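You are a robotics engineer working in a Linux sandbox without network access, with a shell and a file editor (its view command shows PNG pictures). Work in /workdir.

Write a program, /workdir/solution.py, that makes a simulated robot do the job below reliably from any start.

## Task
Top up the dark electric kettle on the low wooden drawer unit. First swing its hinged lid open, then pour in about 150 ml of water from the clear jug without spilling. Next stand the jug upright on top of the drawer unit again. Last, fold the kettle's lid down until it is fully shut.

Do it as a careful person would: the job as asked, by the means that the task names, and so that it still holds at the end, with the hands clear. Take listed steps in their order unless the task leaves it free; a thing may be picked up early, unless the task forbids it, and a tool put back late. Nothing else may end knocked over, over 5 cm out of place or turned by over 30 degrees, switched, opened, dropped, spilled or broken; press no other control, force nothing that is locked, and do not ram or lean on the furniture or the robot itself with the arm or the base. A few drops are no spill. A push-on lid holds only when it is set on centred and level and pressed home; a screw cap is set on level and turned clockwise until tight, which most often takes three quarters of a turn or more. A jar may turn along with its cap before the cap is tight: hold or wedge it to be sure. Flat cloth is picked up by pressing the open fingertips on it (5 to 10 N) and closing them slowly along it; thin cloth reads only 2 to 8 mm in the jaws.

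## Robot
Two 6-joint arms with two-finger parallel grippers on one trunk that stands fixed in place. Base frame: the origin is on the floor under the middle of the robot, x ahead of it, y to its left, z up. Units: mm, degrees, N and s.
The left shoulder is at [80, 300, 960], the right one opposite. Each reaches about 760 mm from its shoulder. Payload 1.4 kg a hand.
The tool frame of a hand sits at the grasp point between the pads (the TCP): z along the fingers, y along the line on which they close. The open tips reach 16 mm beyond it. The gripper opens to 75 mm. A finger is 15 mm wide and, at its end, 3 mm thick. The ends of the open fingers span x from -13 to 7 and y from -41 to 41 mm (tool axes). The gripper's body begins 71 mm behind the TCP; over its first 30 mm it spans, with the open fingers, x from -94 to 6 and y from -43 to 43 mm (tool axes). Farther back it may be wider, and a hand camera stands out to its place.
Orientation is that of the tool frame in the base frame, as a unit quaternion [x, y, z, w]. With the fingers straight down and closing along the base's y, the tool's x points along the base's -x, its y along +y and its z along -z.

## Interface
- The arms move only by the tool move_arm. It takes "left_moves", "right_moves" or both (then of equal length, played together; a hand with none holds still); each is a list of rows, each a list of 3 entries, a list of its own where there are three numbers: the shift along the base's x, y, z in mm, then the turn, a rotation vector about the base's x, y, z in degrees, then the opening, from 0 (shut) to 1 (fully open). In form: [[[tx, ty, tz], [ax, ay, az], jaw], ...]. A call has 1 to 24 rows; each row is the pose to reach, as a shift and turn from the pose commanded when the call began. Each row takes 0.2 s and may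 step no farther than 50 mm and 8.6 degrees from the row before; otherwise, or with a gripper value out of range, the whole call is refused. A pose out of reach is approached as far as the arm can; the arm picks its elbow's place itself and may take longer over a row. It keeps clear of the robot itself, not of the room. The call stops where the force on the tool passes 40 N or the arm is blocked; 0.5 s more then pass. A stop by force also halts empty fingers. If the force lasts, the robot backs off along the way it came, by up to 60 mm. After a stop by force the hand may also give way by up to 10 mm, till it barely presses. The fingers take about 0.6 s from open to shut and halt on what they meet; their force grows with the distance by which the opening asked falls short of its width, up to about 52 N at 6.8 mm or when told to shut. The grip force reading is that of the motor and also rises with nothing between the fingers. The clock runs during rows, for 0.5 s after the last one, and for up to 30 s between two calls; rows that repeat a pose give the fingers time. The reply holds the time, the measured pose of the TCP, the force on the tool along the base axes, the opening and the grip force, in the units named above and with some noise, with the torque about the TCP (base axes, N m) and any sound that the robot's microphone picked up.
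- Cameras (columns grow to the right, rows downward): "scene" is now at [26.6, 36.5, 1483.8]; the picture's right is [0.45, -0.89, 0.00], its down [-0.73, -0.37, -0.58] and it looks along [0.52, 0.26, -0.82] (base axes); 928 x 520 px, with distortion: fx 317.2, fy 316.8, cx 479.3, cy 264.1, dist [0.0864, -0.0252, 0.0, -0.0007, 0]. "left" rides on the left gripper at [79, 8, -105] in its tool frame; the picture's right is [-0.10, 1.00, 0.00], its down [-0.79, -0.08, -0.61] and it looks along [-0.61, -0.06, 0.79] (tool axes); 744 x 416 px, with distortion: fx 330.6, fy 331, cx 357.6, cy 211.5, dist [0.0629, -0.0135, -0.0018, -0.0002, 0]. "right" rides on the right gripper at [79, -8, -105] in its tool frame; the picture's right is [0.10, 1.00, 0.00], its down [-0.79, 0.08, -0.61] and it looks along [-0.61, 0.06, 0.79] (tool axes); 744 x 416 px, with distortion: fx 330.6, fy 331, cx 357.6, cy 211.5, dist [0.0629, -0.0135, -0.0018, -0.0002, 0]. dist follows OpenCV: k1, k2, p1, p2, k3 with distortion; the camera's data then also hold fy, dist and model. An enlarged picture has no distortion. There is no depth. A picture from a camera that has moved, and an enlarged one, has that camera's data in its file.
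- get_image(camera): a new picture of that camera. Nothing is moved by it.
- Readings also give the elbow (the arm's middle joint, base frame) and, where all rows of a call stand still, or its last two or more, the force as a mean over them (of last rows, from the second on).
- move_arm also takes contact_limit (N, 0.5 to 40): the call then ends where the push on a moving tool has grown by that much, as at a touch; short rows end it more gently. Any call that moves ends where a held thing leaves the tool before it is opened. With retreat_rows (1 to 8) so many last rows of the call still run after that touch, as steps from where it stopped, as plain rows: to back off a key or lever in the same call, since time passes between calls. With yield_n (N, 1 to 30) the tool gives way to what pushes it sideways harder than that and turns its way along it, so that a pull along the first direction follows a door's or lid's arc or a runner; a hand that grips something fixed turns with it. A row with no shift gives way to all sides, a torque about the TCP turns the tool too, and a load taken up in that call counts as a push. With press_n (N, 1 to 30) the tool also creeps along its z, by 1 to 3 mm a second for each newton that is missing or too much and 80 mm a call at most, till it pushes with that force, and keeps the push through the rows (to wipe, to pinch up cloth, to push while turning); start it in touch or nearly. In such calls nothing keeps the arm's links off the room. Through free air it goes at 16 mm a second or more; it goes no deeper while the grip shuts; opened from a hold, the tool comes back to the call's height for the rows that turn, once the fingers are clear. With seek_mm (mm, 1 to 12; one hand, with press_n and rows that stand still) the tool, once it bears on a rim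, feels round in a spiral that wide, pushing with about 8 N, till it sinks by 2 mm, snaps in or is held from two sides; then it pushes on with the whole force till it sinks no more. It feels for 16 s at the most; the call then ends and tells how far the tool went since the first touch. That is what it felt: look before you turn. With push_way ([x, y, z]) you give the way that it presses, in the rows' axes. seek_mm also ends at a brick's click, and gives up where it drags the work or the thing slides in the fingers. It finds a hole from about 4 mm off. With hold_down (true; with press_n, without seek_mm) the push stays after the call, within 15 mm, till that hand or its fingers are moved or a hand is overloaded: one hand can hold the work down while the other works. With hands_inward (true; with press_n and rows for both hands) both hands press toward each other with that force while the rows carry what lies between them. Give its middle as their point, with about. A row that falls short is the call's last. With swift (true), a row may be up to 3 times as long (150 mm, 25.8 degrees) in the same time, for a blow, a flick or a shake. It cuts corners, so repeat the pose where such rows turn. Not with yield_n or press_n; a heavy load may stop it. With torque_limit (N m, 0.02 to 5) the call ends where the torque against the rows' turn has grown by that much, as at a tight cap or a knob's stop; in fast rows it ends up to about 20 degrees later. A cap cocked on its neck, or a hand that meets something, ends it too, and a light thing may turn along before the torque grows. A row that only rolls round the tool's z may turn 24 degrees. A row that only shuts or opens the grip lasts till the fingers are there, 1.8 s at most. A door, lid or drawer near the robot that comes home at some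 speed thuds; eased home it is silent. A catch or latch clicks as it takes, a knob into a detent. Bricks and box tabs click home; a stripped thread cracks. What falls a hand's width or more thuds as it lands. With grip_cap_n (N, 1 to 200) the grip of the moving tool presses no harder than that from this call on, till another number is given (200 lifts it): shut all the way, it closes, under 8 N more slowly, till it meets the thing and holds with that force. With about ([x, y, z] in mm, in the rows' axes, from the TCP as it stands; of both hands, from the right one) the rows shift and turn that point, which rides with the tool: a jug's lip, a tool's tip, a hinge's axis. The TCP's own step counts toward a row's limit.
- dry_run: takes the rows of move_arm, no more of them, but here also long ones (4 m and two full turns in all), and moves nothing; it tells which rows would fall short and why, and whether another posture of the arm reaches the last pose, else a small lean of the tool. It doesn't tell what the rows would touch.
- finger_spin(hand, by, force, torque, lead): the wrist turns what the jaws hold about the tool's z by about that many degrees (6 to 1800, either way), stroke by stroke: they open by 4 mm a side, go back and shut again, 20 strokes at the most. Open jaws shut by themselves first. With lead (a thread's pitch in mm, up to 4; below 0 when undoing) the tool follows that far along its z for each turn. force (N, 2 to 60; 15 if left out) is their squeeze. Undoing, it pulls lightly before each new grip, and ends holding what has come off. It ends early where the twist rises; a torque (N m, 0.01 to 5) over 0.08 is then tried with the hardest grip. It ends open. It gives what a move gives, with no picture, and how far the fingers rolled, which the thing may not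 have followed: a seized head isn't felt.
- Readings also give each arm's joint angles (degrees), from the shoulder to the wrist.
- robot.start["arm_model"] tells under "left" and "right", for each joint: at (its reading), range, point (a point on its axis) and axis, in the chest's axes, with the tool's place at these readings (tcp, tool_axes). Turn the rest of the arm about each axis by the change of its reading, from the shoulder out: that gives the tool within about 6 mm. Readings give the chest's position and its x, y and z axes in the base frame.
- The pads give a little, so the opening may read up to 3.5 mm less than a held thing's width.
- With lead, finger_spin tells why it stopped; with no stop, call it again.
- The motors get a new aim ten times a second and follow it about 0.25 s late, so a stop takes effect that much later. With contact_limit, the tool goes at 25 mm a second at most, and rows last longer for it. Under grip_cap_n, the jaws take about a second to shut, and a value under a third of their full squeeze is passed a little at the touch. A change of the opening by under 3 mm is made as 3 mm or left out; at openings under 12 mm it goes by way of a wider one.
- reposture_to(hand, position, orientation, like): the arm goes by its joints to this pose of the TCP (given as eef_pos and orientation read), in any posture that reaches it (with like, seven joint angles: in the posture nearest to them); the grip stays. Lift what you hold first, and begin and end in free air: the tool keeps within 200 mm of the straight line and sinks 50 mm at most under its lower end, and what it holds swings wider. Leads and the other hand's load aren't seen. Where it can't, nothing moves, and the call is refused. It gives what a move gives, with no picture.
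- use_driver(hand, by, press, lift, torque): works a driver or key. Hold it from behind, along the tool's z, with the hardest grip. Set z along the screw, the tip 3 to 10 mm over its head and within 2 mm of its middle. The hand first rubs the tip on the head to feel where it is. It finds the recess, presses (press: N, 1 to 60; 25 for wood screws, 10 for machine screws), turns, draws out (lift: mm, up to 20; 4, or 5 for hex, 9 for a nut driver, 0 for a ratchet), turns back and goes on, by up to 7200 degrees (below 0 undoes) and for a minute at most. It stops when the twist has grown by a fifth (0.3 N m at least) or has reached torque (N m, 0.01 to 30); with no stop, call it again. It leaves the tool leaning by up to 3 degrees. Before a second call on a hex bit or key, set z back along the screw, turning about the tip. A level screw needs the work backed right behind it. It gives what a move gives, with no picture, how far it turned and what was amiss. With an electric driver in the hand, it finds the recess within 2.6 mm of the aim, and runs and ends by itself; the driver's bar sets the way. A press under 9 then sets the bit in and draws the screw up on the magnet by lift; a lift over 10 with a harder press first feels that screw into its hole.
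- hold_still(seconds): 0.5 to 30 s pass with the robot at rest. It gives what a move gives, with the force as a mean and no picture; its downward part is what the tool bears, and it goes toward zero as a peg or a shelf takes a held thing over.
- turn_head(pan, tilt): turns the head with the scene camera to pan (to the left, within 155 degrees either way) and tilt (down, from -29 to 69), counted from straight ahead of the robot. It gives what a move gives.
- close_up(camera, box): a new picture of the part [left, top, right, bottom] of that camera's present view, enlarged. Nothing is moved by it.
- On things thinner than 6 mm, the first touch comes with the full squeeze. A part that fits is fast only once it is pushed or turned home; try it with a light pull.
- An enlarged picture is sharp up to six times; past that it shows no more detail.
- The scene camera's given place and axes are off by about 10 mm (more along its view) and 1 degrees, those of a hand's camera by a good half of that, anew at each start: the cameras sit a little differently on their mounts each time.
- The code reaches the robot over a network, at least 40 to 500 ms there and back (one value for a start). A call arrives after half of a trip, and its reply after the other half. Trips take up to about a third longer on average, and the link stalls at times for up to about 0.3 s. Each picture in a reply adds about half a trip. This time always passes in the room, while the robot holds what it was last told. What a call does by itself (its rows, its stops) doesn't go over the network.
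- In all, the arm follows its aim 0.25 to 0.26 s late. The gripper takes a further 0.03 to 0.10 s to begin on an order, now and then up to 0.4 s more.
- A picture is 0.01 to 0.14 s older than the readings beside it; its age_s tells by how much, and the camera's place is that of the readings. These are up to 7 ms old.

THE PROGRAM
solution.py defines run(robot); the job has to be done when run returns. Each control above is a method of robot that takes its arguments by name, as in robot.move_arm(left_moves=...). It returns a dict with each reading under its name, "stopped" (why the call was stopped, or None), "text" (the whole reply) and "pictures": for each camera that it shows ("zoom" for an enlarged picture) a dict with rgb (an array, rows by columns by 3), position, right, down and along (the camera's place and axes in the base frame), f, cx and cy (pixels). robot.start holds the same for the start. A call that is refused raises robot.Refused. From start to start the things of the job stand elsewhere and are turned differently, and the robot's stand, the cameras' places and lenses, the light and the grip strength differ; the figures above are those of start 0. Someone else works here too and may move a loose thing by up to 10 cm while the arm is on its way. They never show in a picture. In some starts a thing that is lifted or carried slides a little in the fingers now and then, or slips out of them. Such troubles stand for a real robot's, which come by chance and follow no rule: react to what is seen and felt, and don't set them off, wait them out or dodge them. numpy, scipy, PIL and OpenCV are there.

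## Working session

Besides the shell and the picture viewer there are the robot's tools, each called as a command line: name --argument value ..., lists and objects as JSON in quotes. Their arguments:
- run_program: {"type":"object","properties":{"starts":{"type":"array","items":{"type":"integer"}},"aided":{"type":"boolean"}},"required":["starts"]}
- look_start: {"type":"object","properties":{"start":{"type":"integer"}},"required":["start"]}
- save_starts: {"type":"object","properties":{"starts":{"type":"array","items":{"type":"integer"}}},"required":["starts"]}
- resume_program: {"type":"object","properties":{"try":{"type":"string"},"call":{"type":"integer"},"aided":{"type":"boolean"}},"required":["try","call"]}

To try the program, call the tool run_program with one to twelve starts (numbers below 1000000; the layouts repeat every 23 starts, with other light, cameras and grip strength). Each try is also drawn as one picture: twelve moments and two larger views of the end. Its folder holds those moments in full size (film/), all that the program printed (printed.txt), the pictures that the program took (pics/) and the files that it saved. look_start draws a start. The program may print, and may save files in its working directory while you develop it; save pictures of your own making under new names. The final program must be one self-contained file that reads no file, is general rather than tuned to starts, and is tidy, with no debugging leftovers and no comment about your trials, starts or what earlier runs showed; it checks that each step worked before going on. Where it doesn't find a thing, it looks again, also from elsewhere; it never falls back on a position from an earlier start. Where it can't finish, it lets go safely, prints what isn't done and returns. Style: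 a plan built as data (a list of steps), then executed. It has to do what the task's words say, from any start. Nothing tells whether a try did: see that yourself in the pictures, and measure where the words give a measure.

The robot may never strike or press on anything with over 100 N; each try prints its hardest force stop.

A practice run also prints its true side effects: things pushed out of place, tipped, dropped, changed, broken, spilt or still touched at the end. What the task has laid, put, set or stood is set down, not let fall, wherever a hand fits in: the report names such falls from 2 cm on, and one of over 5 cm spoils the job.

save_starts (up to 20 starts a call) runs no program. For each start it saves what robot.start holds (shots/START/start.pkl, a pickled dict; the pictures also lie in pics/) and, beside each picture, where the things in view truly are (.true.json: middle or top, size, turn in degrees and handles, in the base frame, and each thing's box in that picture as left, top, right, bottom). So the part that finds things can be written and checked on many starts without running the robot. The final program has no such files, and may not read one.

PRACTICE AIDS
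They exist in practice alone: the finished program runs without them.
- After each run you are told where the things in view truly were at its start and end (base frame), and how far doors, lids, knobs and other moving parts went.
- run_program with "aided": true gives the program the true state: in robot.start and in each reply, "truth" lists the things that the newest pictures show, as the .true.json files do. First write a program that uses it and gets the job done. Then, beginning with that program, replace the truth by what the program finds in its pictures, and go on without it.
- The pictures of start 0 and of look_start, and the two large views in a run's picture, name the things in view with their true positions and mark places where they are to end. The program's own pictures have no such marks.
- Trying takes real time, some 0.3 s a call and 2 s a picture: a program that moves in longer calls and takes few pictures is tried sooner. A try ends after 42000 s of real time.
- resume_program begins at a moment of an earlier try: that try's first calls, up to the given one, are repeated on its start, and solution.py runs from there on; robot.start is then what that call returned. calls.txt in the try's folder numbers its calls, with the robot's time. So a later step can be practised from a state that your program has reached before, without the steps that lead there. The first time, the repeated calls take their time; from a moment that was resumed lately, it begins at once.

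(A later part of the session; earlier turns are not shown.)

```bash
cd /workdir && ls && cat lib1.py && cat e7.py && cat kin.py && cat tab.py
```

```text
e1.py
e2.py
e3.py
e4.py
e5.py
e6.py
e7.py
fitf.py
fitk.py
kin.py
lib0.py
lib1.py
mont.py
pics
runs
shots
show.sh
solution.py
start0
tab.py
import numpy as np, pickle, time
from scipy.spatial.transform import Rotation as Rot
np.set_printoptions(precision=1,suppress=True,linewidth=200)
def rv(v): return Rot.from_rotvec(np.radians(v)).as_matrix()
def rvec(R): return np.degrees(Rot.from_matrix(R).as_rotvec())
def unit(v):
    v=np.asarray(v,float); return v/np.linalg.norm(v)
def hd(a): return np.array([np.cos(np.radians(a)),np.sin(np.radians(a)),0.])
Z=np.array([0,0,1.])
def frame(z,x):
    z=unit(z);x=unit(np.asarray(x,float)-z*(z@x));return np.c_[x,np.cross(z,x),z]
def proj(p,X):
    d=np.asarray(X,float)-p['position']
    x,y,z=d@p['right'],d@p['down'],d@p['along']
    return p['cx']+p['f']*x/z,p['cy']+p['f']*y/z
def axrot(a,t):
    c,s=np.cos(t),np.sin(t);x,y,z=a;C=1-c
    return np.array([[c+x*x*C,x*y*C-z*s,x*z*C+y*s],[y*x*C+z*s,c+y*y*C,y*z*C-x*s],[z*x*C-y*s,z*y*C+x*s,c+z*z*C]])
STIFF=np.array([80,80,80,10,10,10.]);STICK=np.array([.19,.72,.33,.42,.3,.3])
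class Arm:
    def __init__(s,b,side):
        start=b.r.start;s.b=b;s.side=side
        m=b.model[side]; c=np.array(start['chest position'])
        s.idx=[i for i in range(7) if np.linalg.norm(m['axis'][i])>0.5]
        s.at=np.array(m['at'])[s.idx]; s.rng=np.array(m['range'])[s.idx]
        s.pt=np.array(m['point'])[s.idx]+c; s.ax=np.array([unit(m['axis'][i]) for i in s.idx])
        s.tcp=np.array(m['tcp'])+c; s.R0=Rot.from_matrix(np.array(m['tool_axes']).T).as_matrix()
        s.jaw=1.;s.aim=s.q();s.way=np.zeros(6);s.bias=np.zeros(6)
    def get(s,k): return s.b.last[s.side+'_'+k]
    def pose(s): return np.array(s.get('eef_pos')),Rot.from_quat(s.get('orientation')).as_matrix()
    def q(s): return s.ik(*s.pose(),np.array(s.get('joint angles'))[s.idx])[0]
    def fk(s,q):
        R=np.eye(3);t=np.zeros(3);P=[];A=[]
        for i in range(6):
            P.append(R@s.pt[i]+t);A.append(R@s.ax[i])
            Ri=axrot(s.ax[i],np.radians(q[i]-s.at[i]))
            t=t+R@(s.pt[i]-Ri@s.pt[i]);R=R@Ri
        return R@s.tcp+t,R@s.R0,np.array(P),np.array(A)
    def ik(s,p,R,q,it=60):
        q=np.array(q,float)
        for k in range(it):
            p0,R0,P,A=s.fk(q)
            e=np.r_[p-p0,200*Rot.from_matrix(R@R0.T).as_rotvec()]
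            if np.linalg.norm(e)<0.03:break
            J=np.vstack([np.cross(A,p0-P).T,200*A.T])
            d=np.degrees(np.linalg.solve(J.T@J+25*np.eye(6),J.T@e))
            d*=min(1,15/np.abs(d).max())
            q=np.clip(q+d,s.rng[:,0]+1,s.rng[:,1]-1)
        return q,np.linalg.norm(e)
    def give(s,q,F,M=(0,0,0),at=(0,0,0)):
        p,R,P,A=s.fk(q)
        return np.degrees((np.cross(A,p+R@np.array(at,float)-P)@np.array(F,float)/1000+A@np.array(M,float))/STIFF)
    def drive(s,aims,jaw=None,**kw):
        if jaw is not None:s.jaw=jaw
        while len(aims):
            part,aims=aims[:24],aims[24:]
            p0,R0=s.fk(s.aim)[:2];rows=[]
            for q in part:
                p,R=s.fk(q)[:2];rows.append([list(map(float,p-p0)),list(map(float,rvec(R@R0.T))),float(s.jaw)])
            r=s.b.take(s.b.r.move_arm(**{s.side+'_moves':rows},**kw))
            s.aim=np.array(part[-1])
            if r['stopped']:
                print('STOP',r['stopped']);s.aim=s.q();break
        return r
    def ramp(s,aim,n=3,still=0,**kw):
        return s.drive([s.aim+(aim-s.aim)*k/n for k in list(range(1,n+1))+[n]*still],**kw)
    def line(s,p,R=None,step=30,turn=6):
        p0,R0=s.pose();R=R0 if R is None else R;w=rvec(R@R0.T)
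        n=int(max(2,np.ceil(np.linalg.norm(p-p0)/step),np.ceil(np.linalg.norm(w)/turn)))
        return [(p0+(p-p0)*k/n,rv(w*k/n)@R0) for k in range(1,n+1)]
    def follow(s,poses,**kw):
        q=s.q();aims=[]
        for p,R in poses:
            qn,e=s.ik(p,R,q)
            if e>2:print('IK',e)
            s.way=np.where(np.abs(qn-q)>0.02,np.sign(qn-q),s.way);q=qn
            aims.append(q+s.way*STICK+s.bias)
        s.goal=q
        return s.drive(aims,**kw)
    def goto(s,p,R=None,step=30,turn=6,tol=None,**kw):
        R=s.pose()[1] if R is None else R
        r=s.follow(s.line(np.asarray(p,float),R,step,turn),**kw)
        if tol:s.settle(tol)
        return r
    def settle(s,tol,tries=5):
        pg=s.fk(s.goal)[0]
        for k in range(tries):
            if np.linalg.norm(s.pose()[0]-pg)<tol:break
            e=s.goal-s.q();way=np.where(np.abs(e)>0.07,np.sign(e),s.way)
            aim=s.aim+e*(np.abs(e)>0.07)+(way-s.way)*STICK*0.8;s.way=way
            s.ramp(aim,1,1)
class Rb:
    def __init__(s,robot):
        s.r=robot;s.T={};s.model=robot.start['arm_model']
        s.take(robot.start)
        s.scene=robot.start['pictures'].get('scene')
        s.L=Arm(s,'left');s.R=Arm(s,'right')
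    def take(s,r):
        if 'left_eef_pos' in r: s.last=r
        for t in r.get('truth',[]) or []: s.T[t['name']]=t
        return r
    def zoom(s,X,mm=130):
        p=s.scene;u,v=proj(p,X);hh=mm*p['f']/np.linalg.norm(np.asarray(X)-p['position'])
        return s.take(s.r.close_up(camera='scene',box=[int(u-hh*1.78),int(v-hh),int(u+hh*1.78),int(v+hh)]))['pictures']['zoom']
    def head(s,pan,tilt):
        s.take(s.r.turn_head(pan=pan,tilt=tilt));s.scene=s.take(s.r.get_image(camera='scene'))['pictures']['scene']
def two(b,tag):
    r=b.last;l=b.T['kettle lid'];k=b.T['electric kettle']
    f=lambda v:' '.join('%.1f'%x for x in v)
    print(tag,'t',r['clock'],'|L',f(r['left_eef_pos']),':',f(r['left_force']),'|R',f(r['right_eef_pos']),':',f(r['right_force']),':',f(r['right_ft_torque']),'w',r['right_width'],'|lid',l['now'],'K',f(k['centre']),k['tilt'],*[x for x in r['text'].split('\n') if not x.startswith(('left','right','chest','head','clock'))])
def run(robot):
    b=Rb(robot);b.head(0,55)
    L=b.T['kettle lid'];kn=np.array(L['handles'][0]);pv=np.array(L['pivot']);ax=unit(L['axis']);c=np.array(L['centre'])
    d=np.cross(ax,Z);l,r=b.L,b.R
    th=np.radians(65)
    R=frame(-Z*np.cos(th)+d*np.sin(th),-Z)
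    tip=np.array([7,0,16.])
    sp=c-d*81-ax*4;sp[2]=822
    p=sp-R@tip
    l.goto(l.pose()[0]+[-40,0,50]);l.goto(p+Z*40-d*20,R,jaw=0);l.goto(p+Z*10,R,tol=1)
    be=np.radians(25)
    Rr=frame(ax*np.cos(be)-Z*np.sin(be),-Z)
    pk=kn+Z*(16*np.sin(be)+7*np.cos(be)-5)
    r.goto(pk-ax*70+Z*25,Rr,jaw=0.4);r.goto(pk+Z*6,Rr,step=15,tol=1)
    r.goto(pk-Z*6,Rr,step=4)
    r.ramp(r.aim,1,1,jaw=0)
    l.goto(p-Z*4,R,step=4)
    ql=l.q();a0=l.aim.copy()
    l.ramp(a0+l.give(ql,-Z*18,at=tip),10)
    qr=r.q();p0,R0=r.pose()
    def ang():
        u=p0-pv;v=r.pose()[0]-pv;return np.degrees(np.arctan2(np.cross(u,v)@ax,u@v-(u@ax)*(v@ax)))
    for F in range(4,30,1):
        r.ramp(qr+r.give(qr,Z*F,ax*min(1.1,F*0.12),at=(0,0,8)),2,0)
        if b.T['kettle lid']['now']>2 or b.T['electric kettle']['tilt']>5:break
    two(b,'pop %d'%F)
    def arc(a): return pv+rv(ax*a)@(p0-pv),rv(ax*a)@R0
    a=ang()+3
    r.ramp(r.ik(*arc(a),r.q())[0],5,grip_cap_n=25);two(b,'relax %.1f'%a)
    l.ramp(a0,8)
    l.goto(p+Z*10-d*50,R)
    for a in (20,40,60,75,85,90):
        r.follow([arc(x) for x in np.linspace(ang(),a,5)[1:]]);two(b,'%d %.1f'%(a,ang()))
    for a in (85,80,75,70,65):
        r.follow([arc(x) for x in np.linspace(ang(),a,4)[1:]]);two(b,'%d %.1f'%(a,ang()))
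        r.ramp(r.aim,1,2,jaw=0.6);b.take(robot.hold_still(seconds=2));print('  let go',b.T['kettle lid']['now'])
        if b.T['kettle lid']['now']<50:break
        r.ramp(r.aim,1,2,jaw=0)
import numpy as np, pickle
from scipy.spatial.transform import Rotation as Rot
def rv(v): return Rot.from_rotvec(np.radians(v)).as_matrix()
def unit(v):
    v=np.asarray(v,float); return v/np.linalg.norm(v)
def hd(a): return np.array([np.cos(np.radians(a)),np.sin(np.radians(a)),0.])
Z=np.array([0,0,1.])
def axrot(a,t):
    c,s=np.cos(t),np.sin(t);x,y,z=a;C=1-c
    return np.array([[c+x*x*C,x*y*C-z*s,x*z*C+y*s],[y*x*C+z*s,c+y*y*C,y*z*C-x*s],[z*x*C-y*s,z*y*C+x*s,c+z*z*C]])
class Arm:
    def __init__(s,start,side):
        m=start['arm_model'][side]; c=np.array(start['chest position'])
        s.idx=[i for i in range(7) if np.linalg.norm(m['axis'][i])>0.5]
        s.at=np.array(m['at'])[s.idx]; s.rng=np.array(m['range'])[s.idx]
        s.pt=np.array(m['point'])[s.idx]+c; s.ax=np.array([unit(m['axis'][i]) for i in s.idx])
        s.tcp=np.array(m['tcp'])+c; s.R0=np.array(m['tool_axes']).T
    def fk(s,q):
        R=np.eye(3);t=np.zeros(3);P=[];A=[]
        for i in range(6):
            P.append(R@s.pt[i]+t);A.append(R@s.ax[i])
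            Ri=axrot(s.ax[i],np.radians(q[i]-s.at[i]))
            t=t+R@(s.pt[i]-Ri@s.pt[i]);R=R@Ri
        return R@s.tcp+t,R@s.R0,np.array(P),np.array(A)
    def ik(s,p,R,q=None,it=60):
        q=s.at.copy() if q is None else np.array(q,float)
        for k in range(it):
            p0,R0,P,A=s.fk(q)
            e=np.r_[p-p0,200*Rot.from_matrix(R@R0.T).as_rotvec()]
            if np.linalg.norm(e)<0.05:break
            J=np.vstack([np.cross(A,p0-P).T,200*A.T])
            d=np.degrees(np.linalg.solve(J.T@J+25*np.eye(6),J.T@e))
            d*=min(1,15/np.abs(d).max())
            q=np.clip(q+d,s.rng[:,0],s.rng[:,1])
        return q,np.linalg.norm(e)
def frame(z,x):
    z=unit(z);x=unit(np.asarray(x,float)-z*(z@x));return np.c_[x,np.cross(z,x),z]
import json,pickle,glob,numpy as np
for s in range(26):
    T={}
    for c in ['scene','left','right']:
        for t in json.load(open(f'shots/{s}/pics/000_{c}.true.json'))['things']:
            T.setdefault(t['name'],t)
    st=pickle.load(open(f'shots/{s}/start.pkl','rb'))
    k=T.get('electric kettle',{});j=T.get('water jug',{});l=T.get('kettle lid',{});p=T.get('pedestal top',{})
    print(s,'K',k.get('centre'),k.get('size'),k.get('yaw'),'| L',l.get('centre'),l.get('handles'),l.get('pivot'),l.get('shut_open'))
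    print('   J',j.get('centre'),j.get('size'),j.get('yaw'),'| P',p.get('top'),p.get('size'),p.get('yaw'),'head',st['head pan, tilt'], st['left_eef_pos'],st['right_eef_pos'],st['chest position'])
    print('   ',[(n,t.get('centre')) for n,t in T.items() if n not in('electric kettle','water jug','kettle lid','pedestal top','kettle switch','pedestal lock','pedestal key')])
```

View /workdir/start0/pics/000_scene.png

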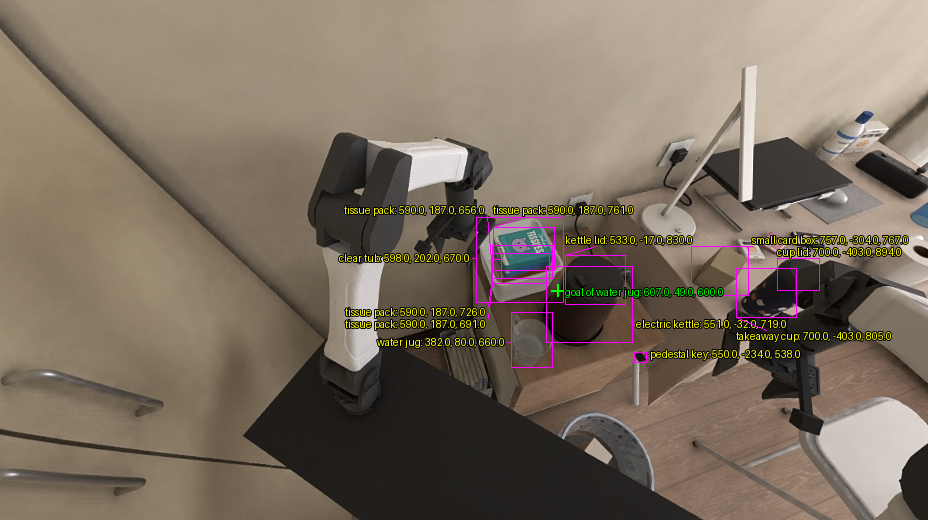

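```bash
cd /workdir && python3 tab.py | awk 'NR%3!=0' | cut -c1-220; cat shots/0/pics/000_scene.true.json | python3 -c "
import json,sys
for t in json.load(sys.stdin)['things']:
    if 'kettle' in t['name'] or 'jug' in t['name']: print(t)
"; ls runs; cat mont.py; cat show.sh
```

```text
0 K [551.0, -32.0, 719.0] [224.0, 160.0, 205.0] -40.0 | L [533.0, -17.0, 830.0] [[501.0, 10.0, 843.0]] [584.0, -60.0, 829.0] [0.0, 85.0]
   J [382.0, 80.0, 660.0] [142.0, 98.0, 120.0] 54.0 | P [607.0, 49.0, 600.0] [400.0, 400.0] -45.0 head [26.7, 54.6] [398.0, 299.0, 885.4] [396.6, -303.3, 884.2] [-0.1, 0.0, 959.9]
1 K [621.0, -32.0, 719.0] [224.0, 160.0, 205.0] -40.0 | L [603.0, -17.0, 830.0] [[572.0, 10.0, 843.0]] [655.0, -60.0, 829.0] [0.0, 85.0]
   J [459.0, 77.0, 660.0] [142.0, 98.0, 120.0] -139.0 | P None None None head [14.3, 50.8] [398.0, 298.1, 885.8] [397.2, -301.7, 884.4] [0.1, -0.1, 960.1]
2 K [551.0, -32.0, 719.0] [224.0, 160.0, 205.0] -40.0 | L [533.0, -17.0, 830.0] [[501.0, 10.0, 843.0]] [584.0, -60.0, 829.0] [0.0, 85.0]
   J [401.0, 107.0, 660.0] [142.0, 98.0, 120.0] 44.0 | P [607.0, 49.0, 600.0] [400.0, 400.0] -45.0 head [-14.1, 65.8] [397.8, 299.5, 885.6] [393.9, -300.1, 884.7] [-0.0, -0.1, 960.0]
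3 K [551.0, -32.0, 719.0] [224.0, 160.0, 205.0] -40.0 | L [533.0, -17.0, 830.0] [[501.0, 10.0, 843.0]] [584.0, -60.0, 829.0] [0.0, 85.0]
   J [367.0, 57.0, 660.0] [142.0, 98.0, 120.0] -127.0 | P [607.0, 49.0, 600.0] [400.0, 400.0] -45.0 head [-6.1, 55.5] [397.8, 298.5, 885.3] [397.1, -297.6, 884.5] [0.0, -0.0, 960.1]
4 K [551.0, -32.0, 719.0] [224.0, 160.0, 205.0] -40.0 | L [533.0, -17.0, 830.0] [[501.0, 10.0, 843.0]] [584.0, -60.0, 829.0] [0.0, 85.0]
   J [403.0, 97.0, 660.0] [142.0, 98.0, 120.0] 57.0 | P None None None head [1.1, 58.0] [395.7, 301.0, 885.3] [397.2, -300.6, 883.1] [0.1, 0.0, 960.1]
5 K [551.0, -32.0, 719.0] [224.0, 160.0, 205.0] -40.0 | L [533.0, -17.0, 830.0] [[501.0, 10.0, 843.0]] [584.0, -60.0, 829.0] [0.0, 85.0]
   J [425.0, 110.0, 660.0] [142.0, 98.0, 120.0] -136.0 | P [607.0, 49.0, 600.0] [400.0, 400.0] -45.0 head [-12.0, 57.1] [397.5, 300.7, 885.6] [399.3, -299.2, 884.7] [-0.1, 0.1, 960.0]
6 K [551.0, -32.0, 719.0] [224.0, 160.0, 205.0] -40.0 | L [533.0, -17.0, 830.0] [[501.0, 10.0, 843.0]] [584.0, -60.0, 829.0] [0.0, 85.0]
   J [382.0, 71.0, 660.0] [142.0, 98.0, 120.0] -144.0 | P [607.0, 49.0, 600.0] [400.0, 400.0] -45.0 head [20.6, 68.2] [397.0, 299.9, 885.8] [397.6, -299.9, 884.6] [-0.2, 0.1, 960.0]
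7 K [586.0, 4.0, 719.0] [224.0, 160.0, 205.0] -40.0 | L [568.0, 19.0, 830.0] [[536.0, 45.0, 843.0]] [620.0, -25.0, 829.0] [0.0, 85.0]
   J [431.0, 117.0, 660.0] [142.0, 98.0, 120.0] 40.0 | P None None None head [-2.3, 56.5] [396.6, 300.6, 885.0] [398.9, -299.8, 884.6] [-0.1, -0.0, 959.9]
8 K [551.0, -32.0, 719.0] [224.0, 160.0, 205.0] -40.0 | L [533.0, -17.0, 830.0] [[501.0, 10.0, 843.0]] [584.0, -60.0, 829.0] [0.0, 85.0]
   J [413.0, 112.0, 660.0] [142.0, 98.0, 120.0] -139.0 | P [607.0, 49.0, 600.0] [400.0, 400.0] -45.0 head [13.5, 68.3] [395.9, 299.8, 885.6] [396.4, -301.4, 884.2] [0.0, -0.0, 960.1]
9 K [551.0, -32.0, 719.0] [224.0, 160.0, 205.0] -40.0 | L [533.0, -17.0, 830.0] [[501.0, 10.0, 843.0]] [584.0, -60.0, 829.0] [0.0, 85.0]
   J [397.0, 99.0, 660.0] [142.0, 98.0, 120.0] -142.0 | P [607.0, 49.0, 600.0] [400.0, 400.0] -45.0 head [4.1, 57.2] [397.4, 299.3, 885.0] [396.9, -302.9, 884.4] [0.1, 0.1, 959.9]
10 K [551.0, -32.0, 719.0] [224.0, 160.0, 205.0] -40.0 | L [533.0, -17.0, 830.0] [[501.0, 10.0, 843.0]] [584.0, -60.0, 829.0] [0.0, 85.0]
   J [369.0, 54.0, 660.0] [142.0, 98.0, 120.0] 39.0 | P [607.0, 49.0, 600.0] [400.0, 400.0] -45.0 head [21.7, 60.7] [399.4, 301.9, 885.6] [398.2, -299.3, 884.5] [0.1, -0.0, 959.9]
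11 K [551.0, -32.0, 719.0] [224.0, 160.0, 205.0] -40.0 | L [533.0, -17.0, 830.0] [[501.0, 10.0, 843.0]] [584.0, -60.0, 829.0] [0.0, 85.0]
   J [390.0, 94.0, 660.0] [142.0, 98.0, 120.0] 46.0 | P [607.0, 49.0, 600.0] [400.0, 400.0] -45.0 head [11.6, 61.9] [396.2, 298.9, 885.3] [397.3, -303.5, 884.7] [-0.0, 0.0, 960.1]
12 K [551.0, -32.0, 719.0] [224.0, 160.0, 205.0] -40.0 | L [533.0, -17.0, 830.0] [[501.0, 10.0, 843.0]] [584.0, -60.0, 829.0] [0.0, 85.0]
   J [422.0, 113.0, 660.0] [142.0, 98.0, 120.0] 47.0 | P [607.0, 49.0, 600.0] [400.0, 400.0] -45.0 head [-13.6, 56.4] [398.3, 298.0, 884.6] [396.1, -301.6, 884.2] [-0.0, -0.0, 960.0]
13 K [551.0, -32.0, 719.0] [224.0, 160.0, 205.0] -40.0 | L [533.0, -17.0, 830.0] [[501.0, 10.0, 843.0]] [584.0, -60.0, 829.0] [0.0, 85.0]
   J [417.0, 96.0, 660.0] [142.0, 98.0, 120.0] 48.0 | P None None None head [-16.6, 50.9] [397.7, 303.4, 885.5] [397.8, -297.0, 884.4] [-0.0, -0.1, 960.0]
14 K [551.0, -32.0, 719.0] [224.0, 160.0, 205.0] -40.0 | L [533.0, -17.0, 830.0] [[501.0, 10.0, 843.0]] [584.0, -60.0, 829.0] [0.0, 85.0]
   J [386.0, 78.0, 660.0] [142.0, 98.0, 120.0] -128.0 | P [607.0, 49.0, 600.0] [400.0, 400.0] -45.0 head [0.4, 67.1] [393.1, 296.9, 890.2] [397.4, -296.6, 884.3] [-0.1, 0.1, 959.9]
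15 K [551.0, -32.0, 719.0] [224.0, 160.0, 205.0] -40.0 | L [533.0, -17.0, 830.0] [[501.0, 10.0, 843.0]] [584.0, -60.0, 829.0] [0.0, 85.0]
   J [357.0, 42.0, 660.0] [142.0, 98.0, 120.0] 45.0 | P [607.0, 49.0, 600.0] [400.0, 400.0] -45.0 head [12.0, 66.0] [398.5, 300.2, 885.7] [398.0, -300.4, 884.7] [-0.0, -0.1, 960.0]
16 K [551.0, -32.0, 719.0] [224.0, 160.0, 205.0] -40.0 | L [533.0, -17.0, 830.0] [[501.0, 10.0, 843.0]] [584.0, -60.0, 829.0] [0.0, 85.0]
   J [354.0, 45.0, 660.0] [142.0, 98.0, 120.0] -134.0 | P [607.0, 49.0, 600.0] [400.0, 400.0] -45.0 head [17.5, 56.4] [396.9, 297.1, 885.4] [397.3, -297.0, 884.2] [-0.1, -0.0, 960.0]
17 K [586.0, 4.0, 719.0] [224.0, 160.0, 205.0] -40.0 | L [568.0, 19.0, 830.0] [[536.0, 45.0, 843.0]] [620.0, -25.0, 829.0] [0.0, 85.0]
   J [420.0, 109.0, 660.0] [142.0, 98.0, 120.0] -145.0 | P [643.0, 84.0, 600.0] [400.0, 400.0] -45.0 head [-16.4, 66.3] [398.2, 300.7, 885.7] [397.3, -299.6, 884.1] [-0.1, -0.2, 960.0]
18 K [551.0, -32.0, 719.0] [224.0, 160.0, 205.0] -40.0 | L [533.0, -17.0, 830.0] [[501.0, 10.0, 843.0]] [584.0, -60.0, 829.0] [0.0, 85.0]
   J [383.0, 76.0, 660.0] [142.0, 98.0, 120.0] -143.0 | P None None None head [-0.9, 58.9] [398.9, 302.8, 887.2] [394.0, -300.7, 885.2] [0.1, -0.1, 959.9]
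19 K [621.0, -32.0, 719.0] [224.0, 160.0, 205.0] -40.0 | L [603.0, -17.0, 830.0] [[572.0, 10.0, 843.0]] [655.0, -60.0, 829.0] [0.0, 85.0]
   J [441.0, 64.0, 660.0] [142.0, 98.0, 120.0] -136.0 | P [678.0, 49.0, 600.0] [400.0, 400.0] -45.0 head [14.8, 48.5] [394.5, 303.5, 889.7] [396.8, -302.9, 884.3] [0.1, 0.0, 960.1]
20 K [621.0, -32.0, 719.0] [224.0, 160.0, 205.0] -40.0 | L [603.0, -17.0, 830.0] [[572.0, 10.0, 843.0]] [655.0, -60.0, 829.0] [0.0, 85.0]
   J [490.0, 105.0, 660.0] [142.0, 98.0, 120.0] -129.0 | P None None None head [-4.7, 49.3] [399.4, 300.9, 884.9] [398.8, -299.2, 884.5] [0.1, 0.1, 960.1]
21 K [551.0, -32.0, 719.0] [224.0, 160.0, 205.0] -40.0 | L [533.0, -17.0, 830.0] [[501.0, 10.0, 843.0]] [584.0, -60.0, 829.0] [0.0, 85.0]
   J [378.0, 65.0, 660.0] [142.0, 98.0, 120.0] 47.0 | P [607.0, 49.0, 600.0] [400.0, 400.0] -45.0 head [-10.4, 53.2] [398.0, 299.6, 884.9] [396.2, -297.5, 884.2] [0.1, -0.1, 960.0]
22 K [551.0, -32.0, 719.0] [224.0, 160.0, 205.0] -40.0 | L [533.0, -17.0, 830.0] [[501.0, 10.0, 843.0]] [584.0, -60.0, 829.0] [0.0, 85.0]
   J [414.0, 96.0, 660.0] [142.0, 98.0, 120.0] -134.0 | P [607.0, 49.0, 600.0] [400.0, 400.0] -45.0 head [-1.6, 54.7] [396.9, 301.7, 885.4] [397.7, -299.8, 884.3] [-0.0, -0.0, 960.0]
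23 K [551.0, -32.0, 719.0] [224.0, 160.0, 205.0] -40.0 | L [533.0, -17.0, 830.0] [[501.0, 10.0, 843.0]] [584.0, -60.0, 829.0] [0.0, 85.0]
   J [382.0, 80.0, 660.0] [142.0, 98.0, 120.0] 55.0 | P None None None head [1.2, 62.1] [397.8, 299.4, 884.5] [396.7, -300.8, 884.1] [0.1, 0.0, 960.1]
24 K [621.0, -32.0, 719.0] [224.0, 160.0, 205.0] -40.0 | L [603.0, -17.0, 830.0] [[572.0, 10.0, 843.0]] [655.0, -60.0, 829.0] [0.0, 85.0]
   J [459.0, 77.0, 660.0] [142.0, 98.0, 120.0] -139.0 | P None None None head [-23.9, 50.7] [398.3, 299.8, 885.7] [397.1, -301.7, 884.4] [-0.0, 0.1, 959.9]
25 K [551.0, -32.0, 719.0] [224.0, 160.0, 205.0] -40.0 | L [533.0, -17.0, 830.0] [[501.0, 10.0, 843.0]] [584.0, -60.0, 829.0] [0.0, 85.0]
   J [401.0, 107.0, 660.0] [142.0, 98.0, 120.0] 44.0 | P [607.0, 49.0, 600.0] [400.0, 400.0] -45.0 head [5.2, 50.4] [397.9, 302.8, 886.7] [394.3, -298.0, 885.2] [-0.1, 0.0, 959.9]
{'name': 'kettle lid', 'centre': [533.0, -17.0, 830.0], 'handles': [[501.0, 10.0, 843.0]], 'moves': 'turns', 'axis': [0.64, 0.77, 0.0], 'pivot': [584.0, -60.0, 829.0], 'now': -0.0, 'shut_open': [0.0, 85.0], 'box': [565, 255, 625, 304]}
{'name': 'water jug', 'centre': [382.0, 80.0, 660.0], 'size': [142.0, 98.0, 120.0], 'yaw': 54.0, 'tilt': 0, 'foot_top_z': [600.0, 720.0], 'box': [511, 312, 552, 367]}
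{'name': 'electric kettle', 'centre': [551.0, -32.0, 719.0], 'size': [224.0, 160.0, 205.0], 'yaw': -40.0, 'tilt': 0, 'foot_top_z': [617.0, 822.0], 'handles': [[624.0, -94.0, 737.0]], 'box': [546, 266, 632, 342]}
{'name': 'kettle switch', 'centre': [617.0, -88.0, 639.0], 'handles': [[621.0, -91.0, 643.0]], 'moves': 'turns', 'axis': [0.64, 0.77, 0.0], 'pivot': [587.0, -63.0, 639.0], 'now': 0.0, 'shut_open': [0.0, 14.0]}
003_start0
003_start3
004_start0
005_start0
006_start0
007_start0
008_start0
009_start0
010_start0
010_start7
011_start0
012_start0
013_start0
013_start1
013_start7
import sys
from PIL import Image
out=sys.argv[1]; cols=int(sys.argv[2]); fs=sys.argv[3:]
ims=[Image.open(f).convert('RGB') for f in fs]
w=max(i.width for i in ims);h=max(i.height for i in ims)
rows=(len(ims)+cols-1)//cols
W=Image.new('RGB',(w*cols,h*rows))
for k,i in enumerate(ims): W.paste(i,((k%cols)*w,(k//cols)*h))
W.save(out)
D=$(ls -d runs/* | tail -1); echo $D; cut -c1-${2:-260} $D/printed.txt | head -${1:-100}
```

```bash
cd /workdir && ls runs/003_start0/pics runs/003_start3/pics runs/004_start0/pics | head -80; cat e1.py | head -40
```

```text
runs/003_start0/pics:
000_left.json
000_left.png
000_right.json
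000_right.png
000_scene.json
000_scene.png
002_scene.json
002_scene.png
003_zoom.json
003_zoom.png
004_zoom.json
004_zoom.png
005_zoom.json
005_zoom.png
006_zoom.json
006_zoom.png
007_zoom.json
007_zoom.png

runs/003_start3/pics:
000_left.json
000_left.png
000_right.json
000_right.png
000_scene.json
000_scene.png
002_scene.json
002_scene.png
003_zoom.json
003_zoom.png
004_zoom.json
004_zoom.png
005_zoom.json
005_zoom.png
006_zoom.json
006_zoom.png
007_zoom.json
007_zoom.png

runs/004_start0/pics:
000_left.json
000_left.png
000_right.json
000_right.png
000_scene.json
000_scene.png
002_scene.json
002_scene.png
006_zoom.json
006_zoom.png
010_zoom.json
010_zoom.png
012_zoom.json
012_zoom.png
016_zoom.json
016_zoom.png
027_zoom.json
027_zoom.png
032_zoom.json
032_zoom.png
def run(robot):
    b=Rb(robot);b.head(0,55)
    L=b.T['kettle lid'];kn=np.array(L['handles'][0]);pv=np.array(L['pivot']);ax=unit(L['axis'])
    d=np.cross(ax,Z)
    print(d)
    th=np.radians(35)
    R=frame(-Z*np.cos(th)+d*np.sin(th),-d)
    h='left'
    b.goto(h,b.pose(h)[0]+[0,0,70]);b.say(h)
    r=b.goto(h,kn+Z*70-d*20,R,jaw=0.8);b.say(h);print(r['text'],r['pictures'].keys())
    b.goto(h,kn+Z*70-d*20,R);b.say(h)
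    b.zoom(kn)
    b.goto(h,kn+Z*35,R);b.say(h)
    b.goto(h,kn+Z*35,R);b.say(h)
    b.zoom(kn)
    r=b.goto(h,kn-Z*10,R,step=4,contact_limit=6);b.say(h,'touch');print(r['text'])
    b.zoom(kn)
    b.goto(h,b.pose(h)[0]+Z*2,R);b.say(h)
    b.goto(h,jaw=0,grip_cap_n=25);b.say(h,'grip')
    b.zoom(kn)
    p0=b.pose(h)[0]
    for a in (3,6,10,15,20,25,30,35):
        b.goto(h,pv+rv(ax*a)@(p0-pv),R,step=5);b.say(h,a)
    b.zoom(kn)
    b.goto(h,jaw=0.8);b.say(h)
    b.goto(h,b.pose(h)[0]-d*50+Z*30);b.say(h)
    b.take(robot.hold_still(seconds=2));b.zoom(kn);b.say(h)
```

```bash
cd /workdir && python3 mont.py /tmp/m.png 2 runs/003_start0/pics/00[3-7]_zoom.png runs/003_start3/pics/005_zoom.png
```

```text
(no output)
```

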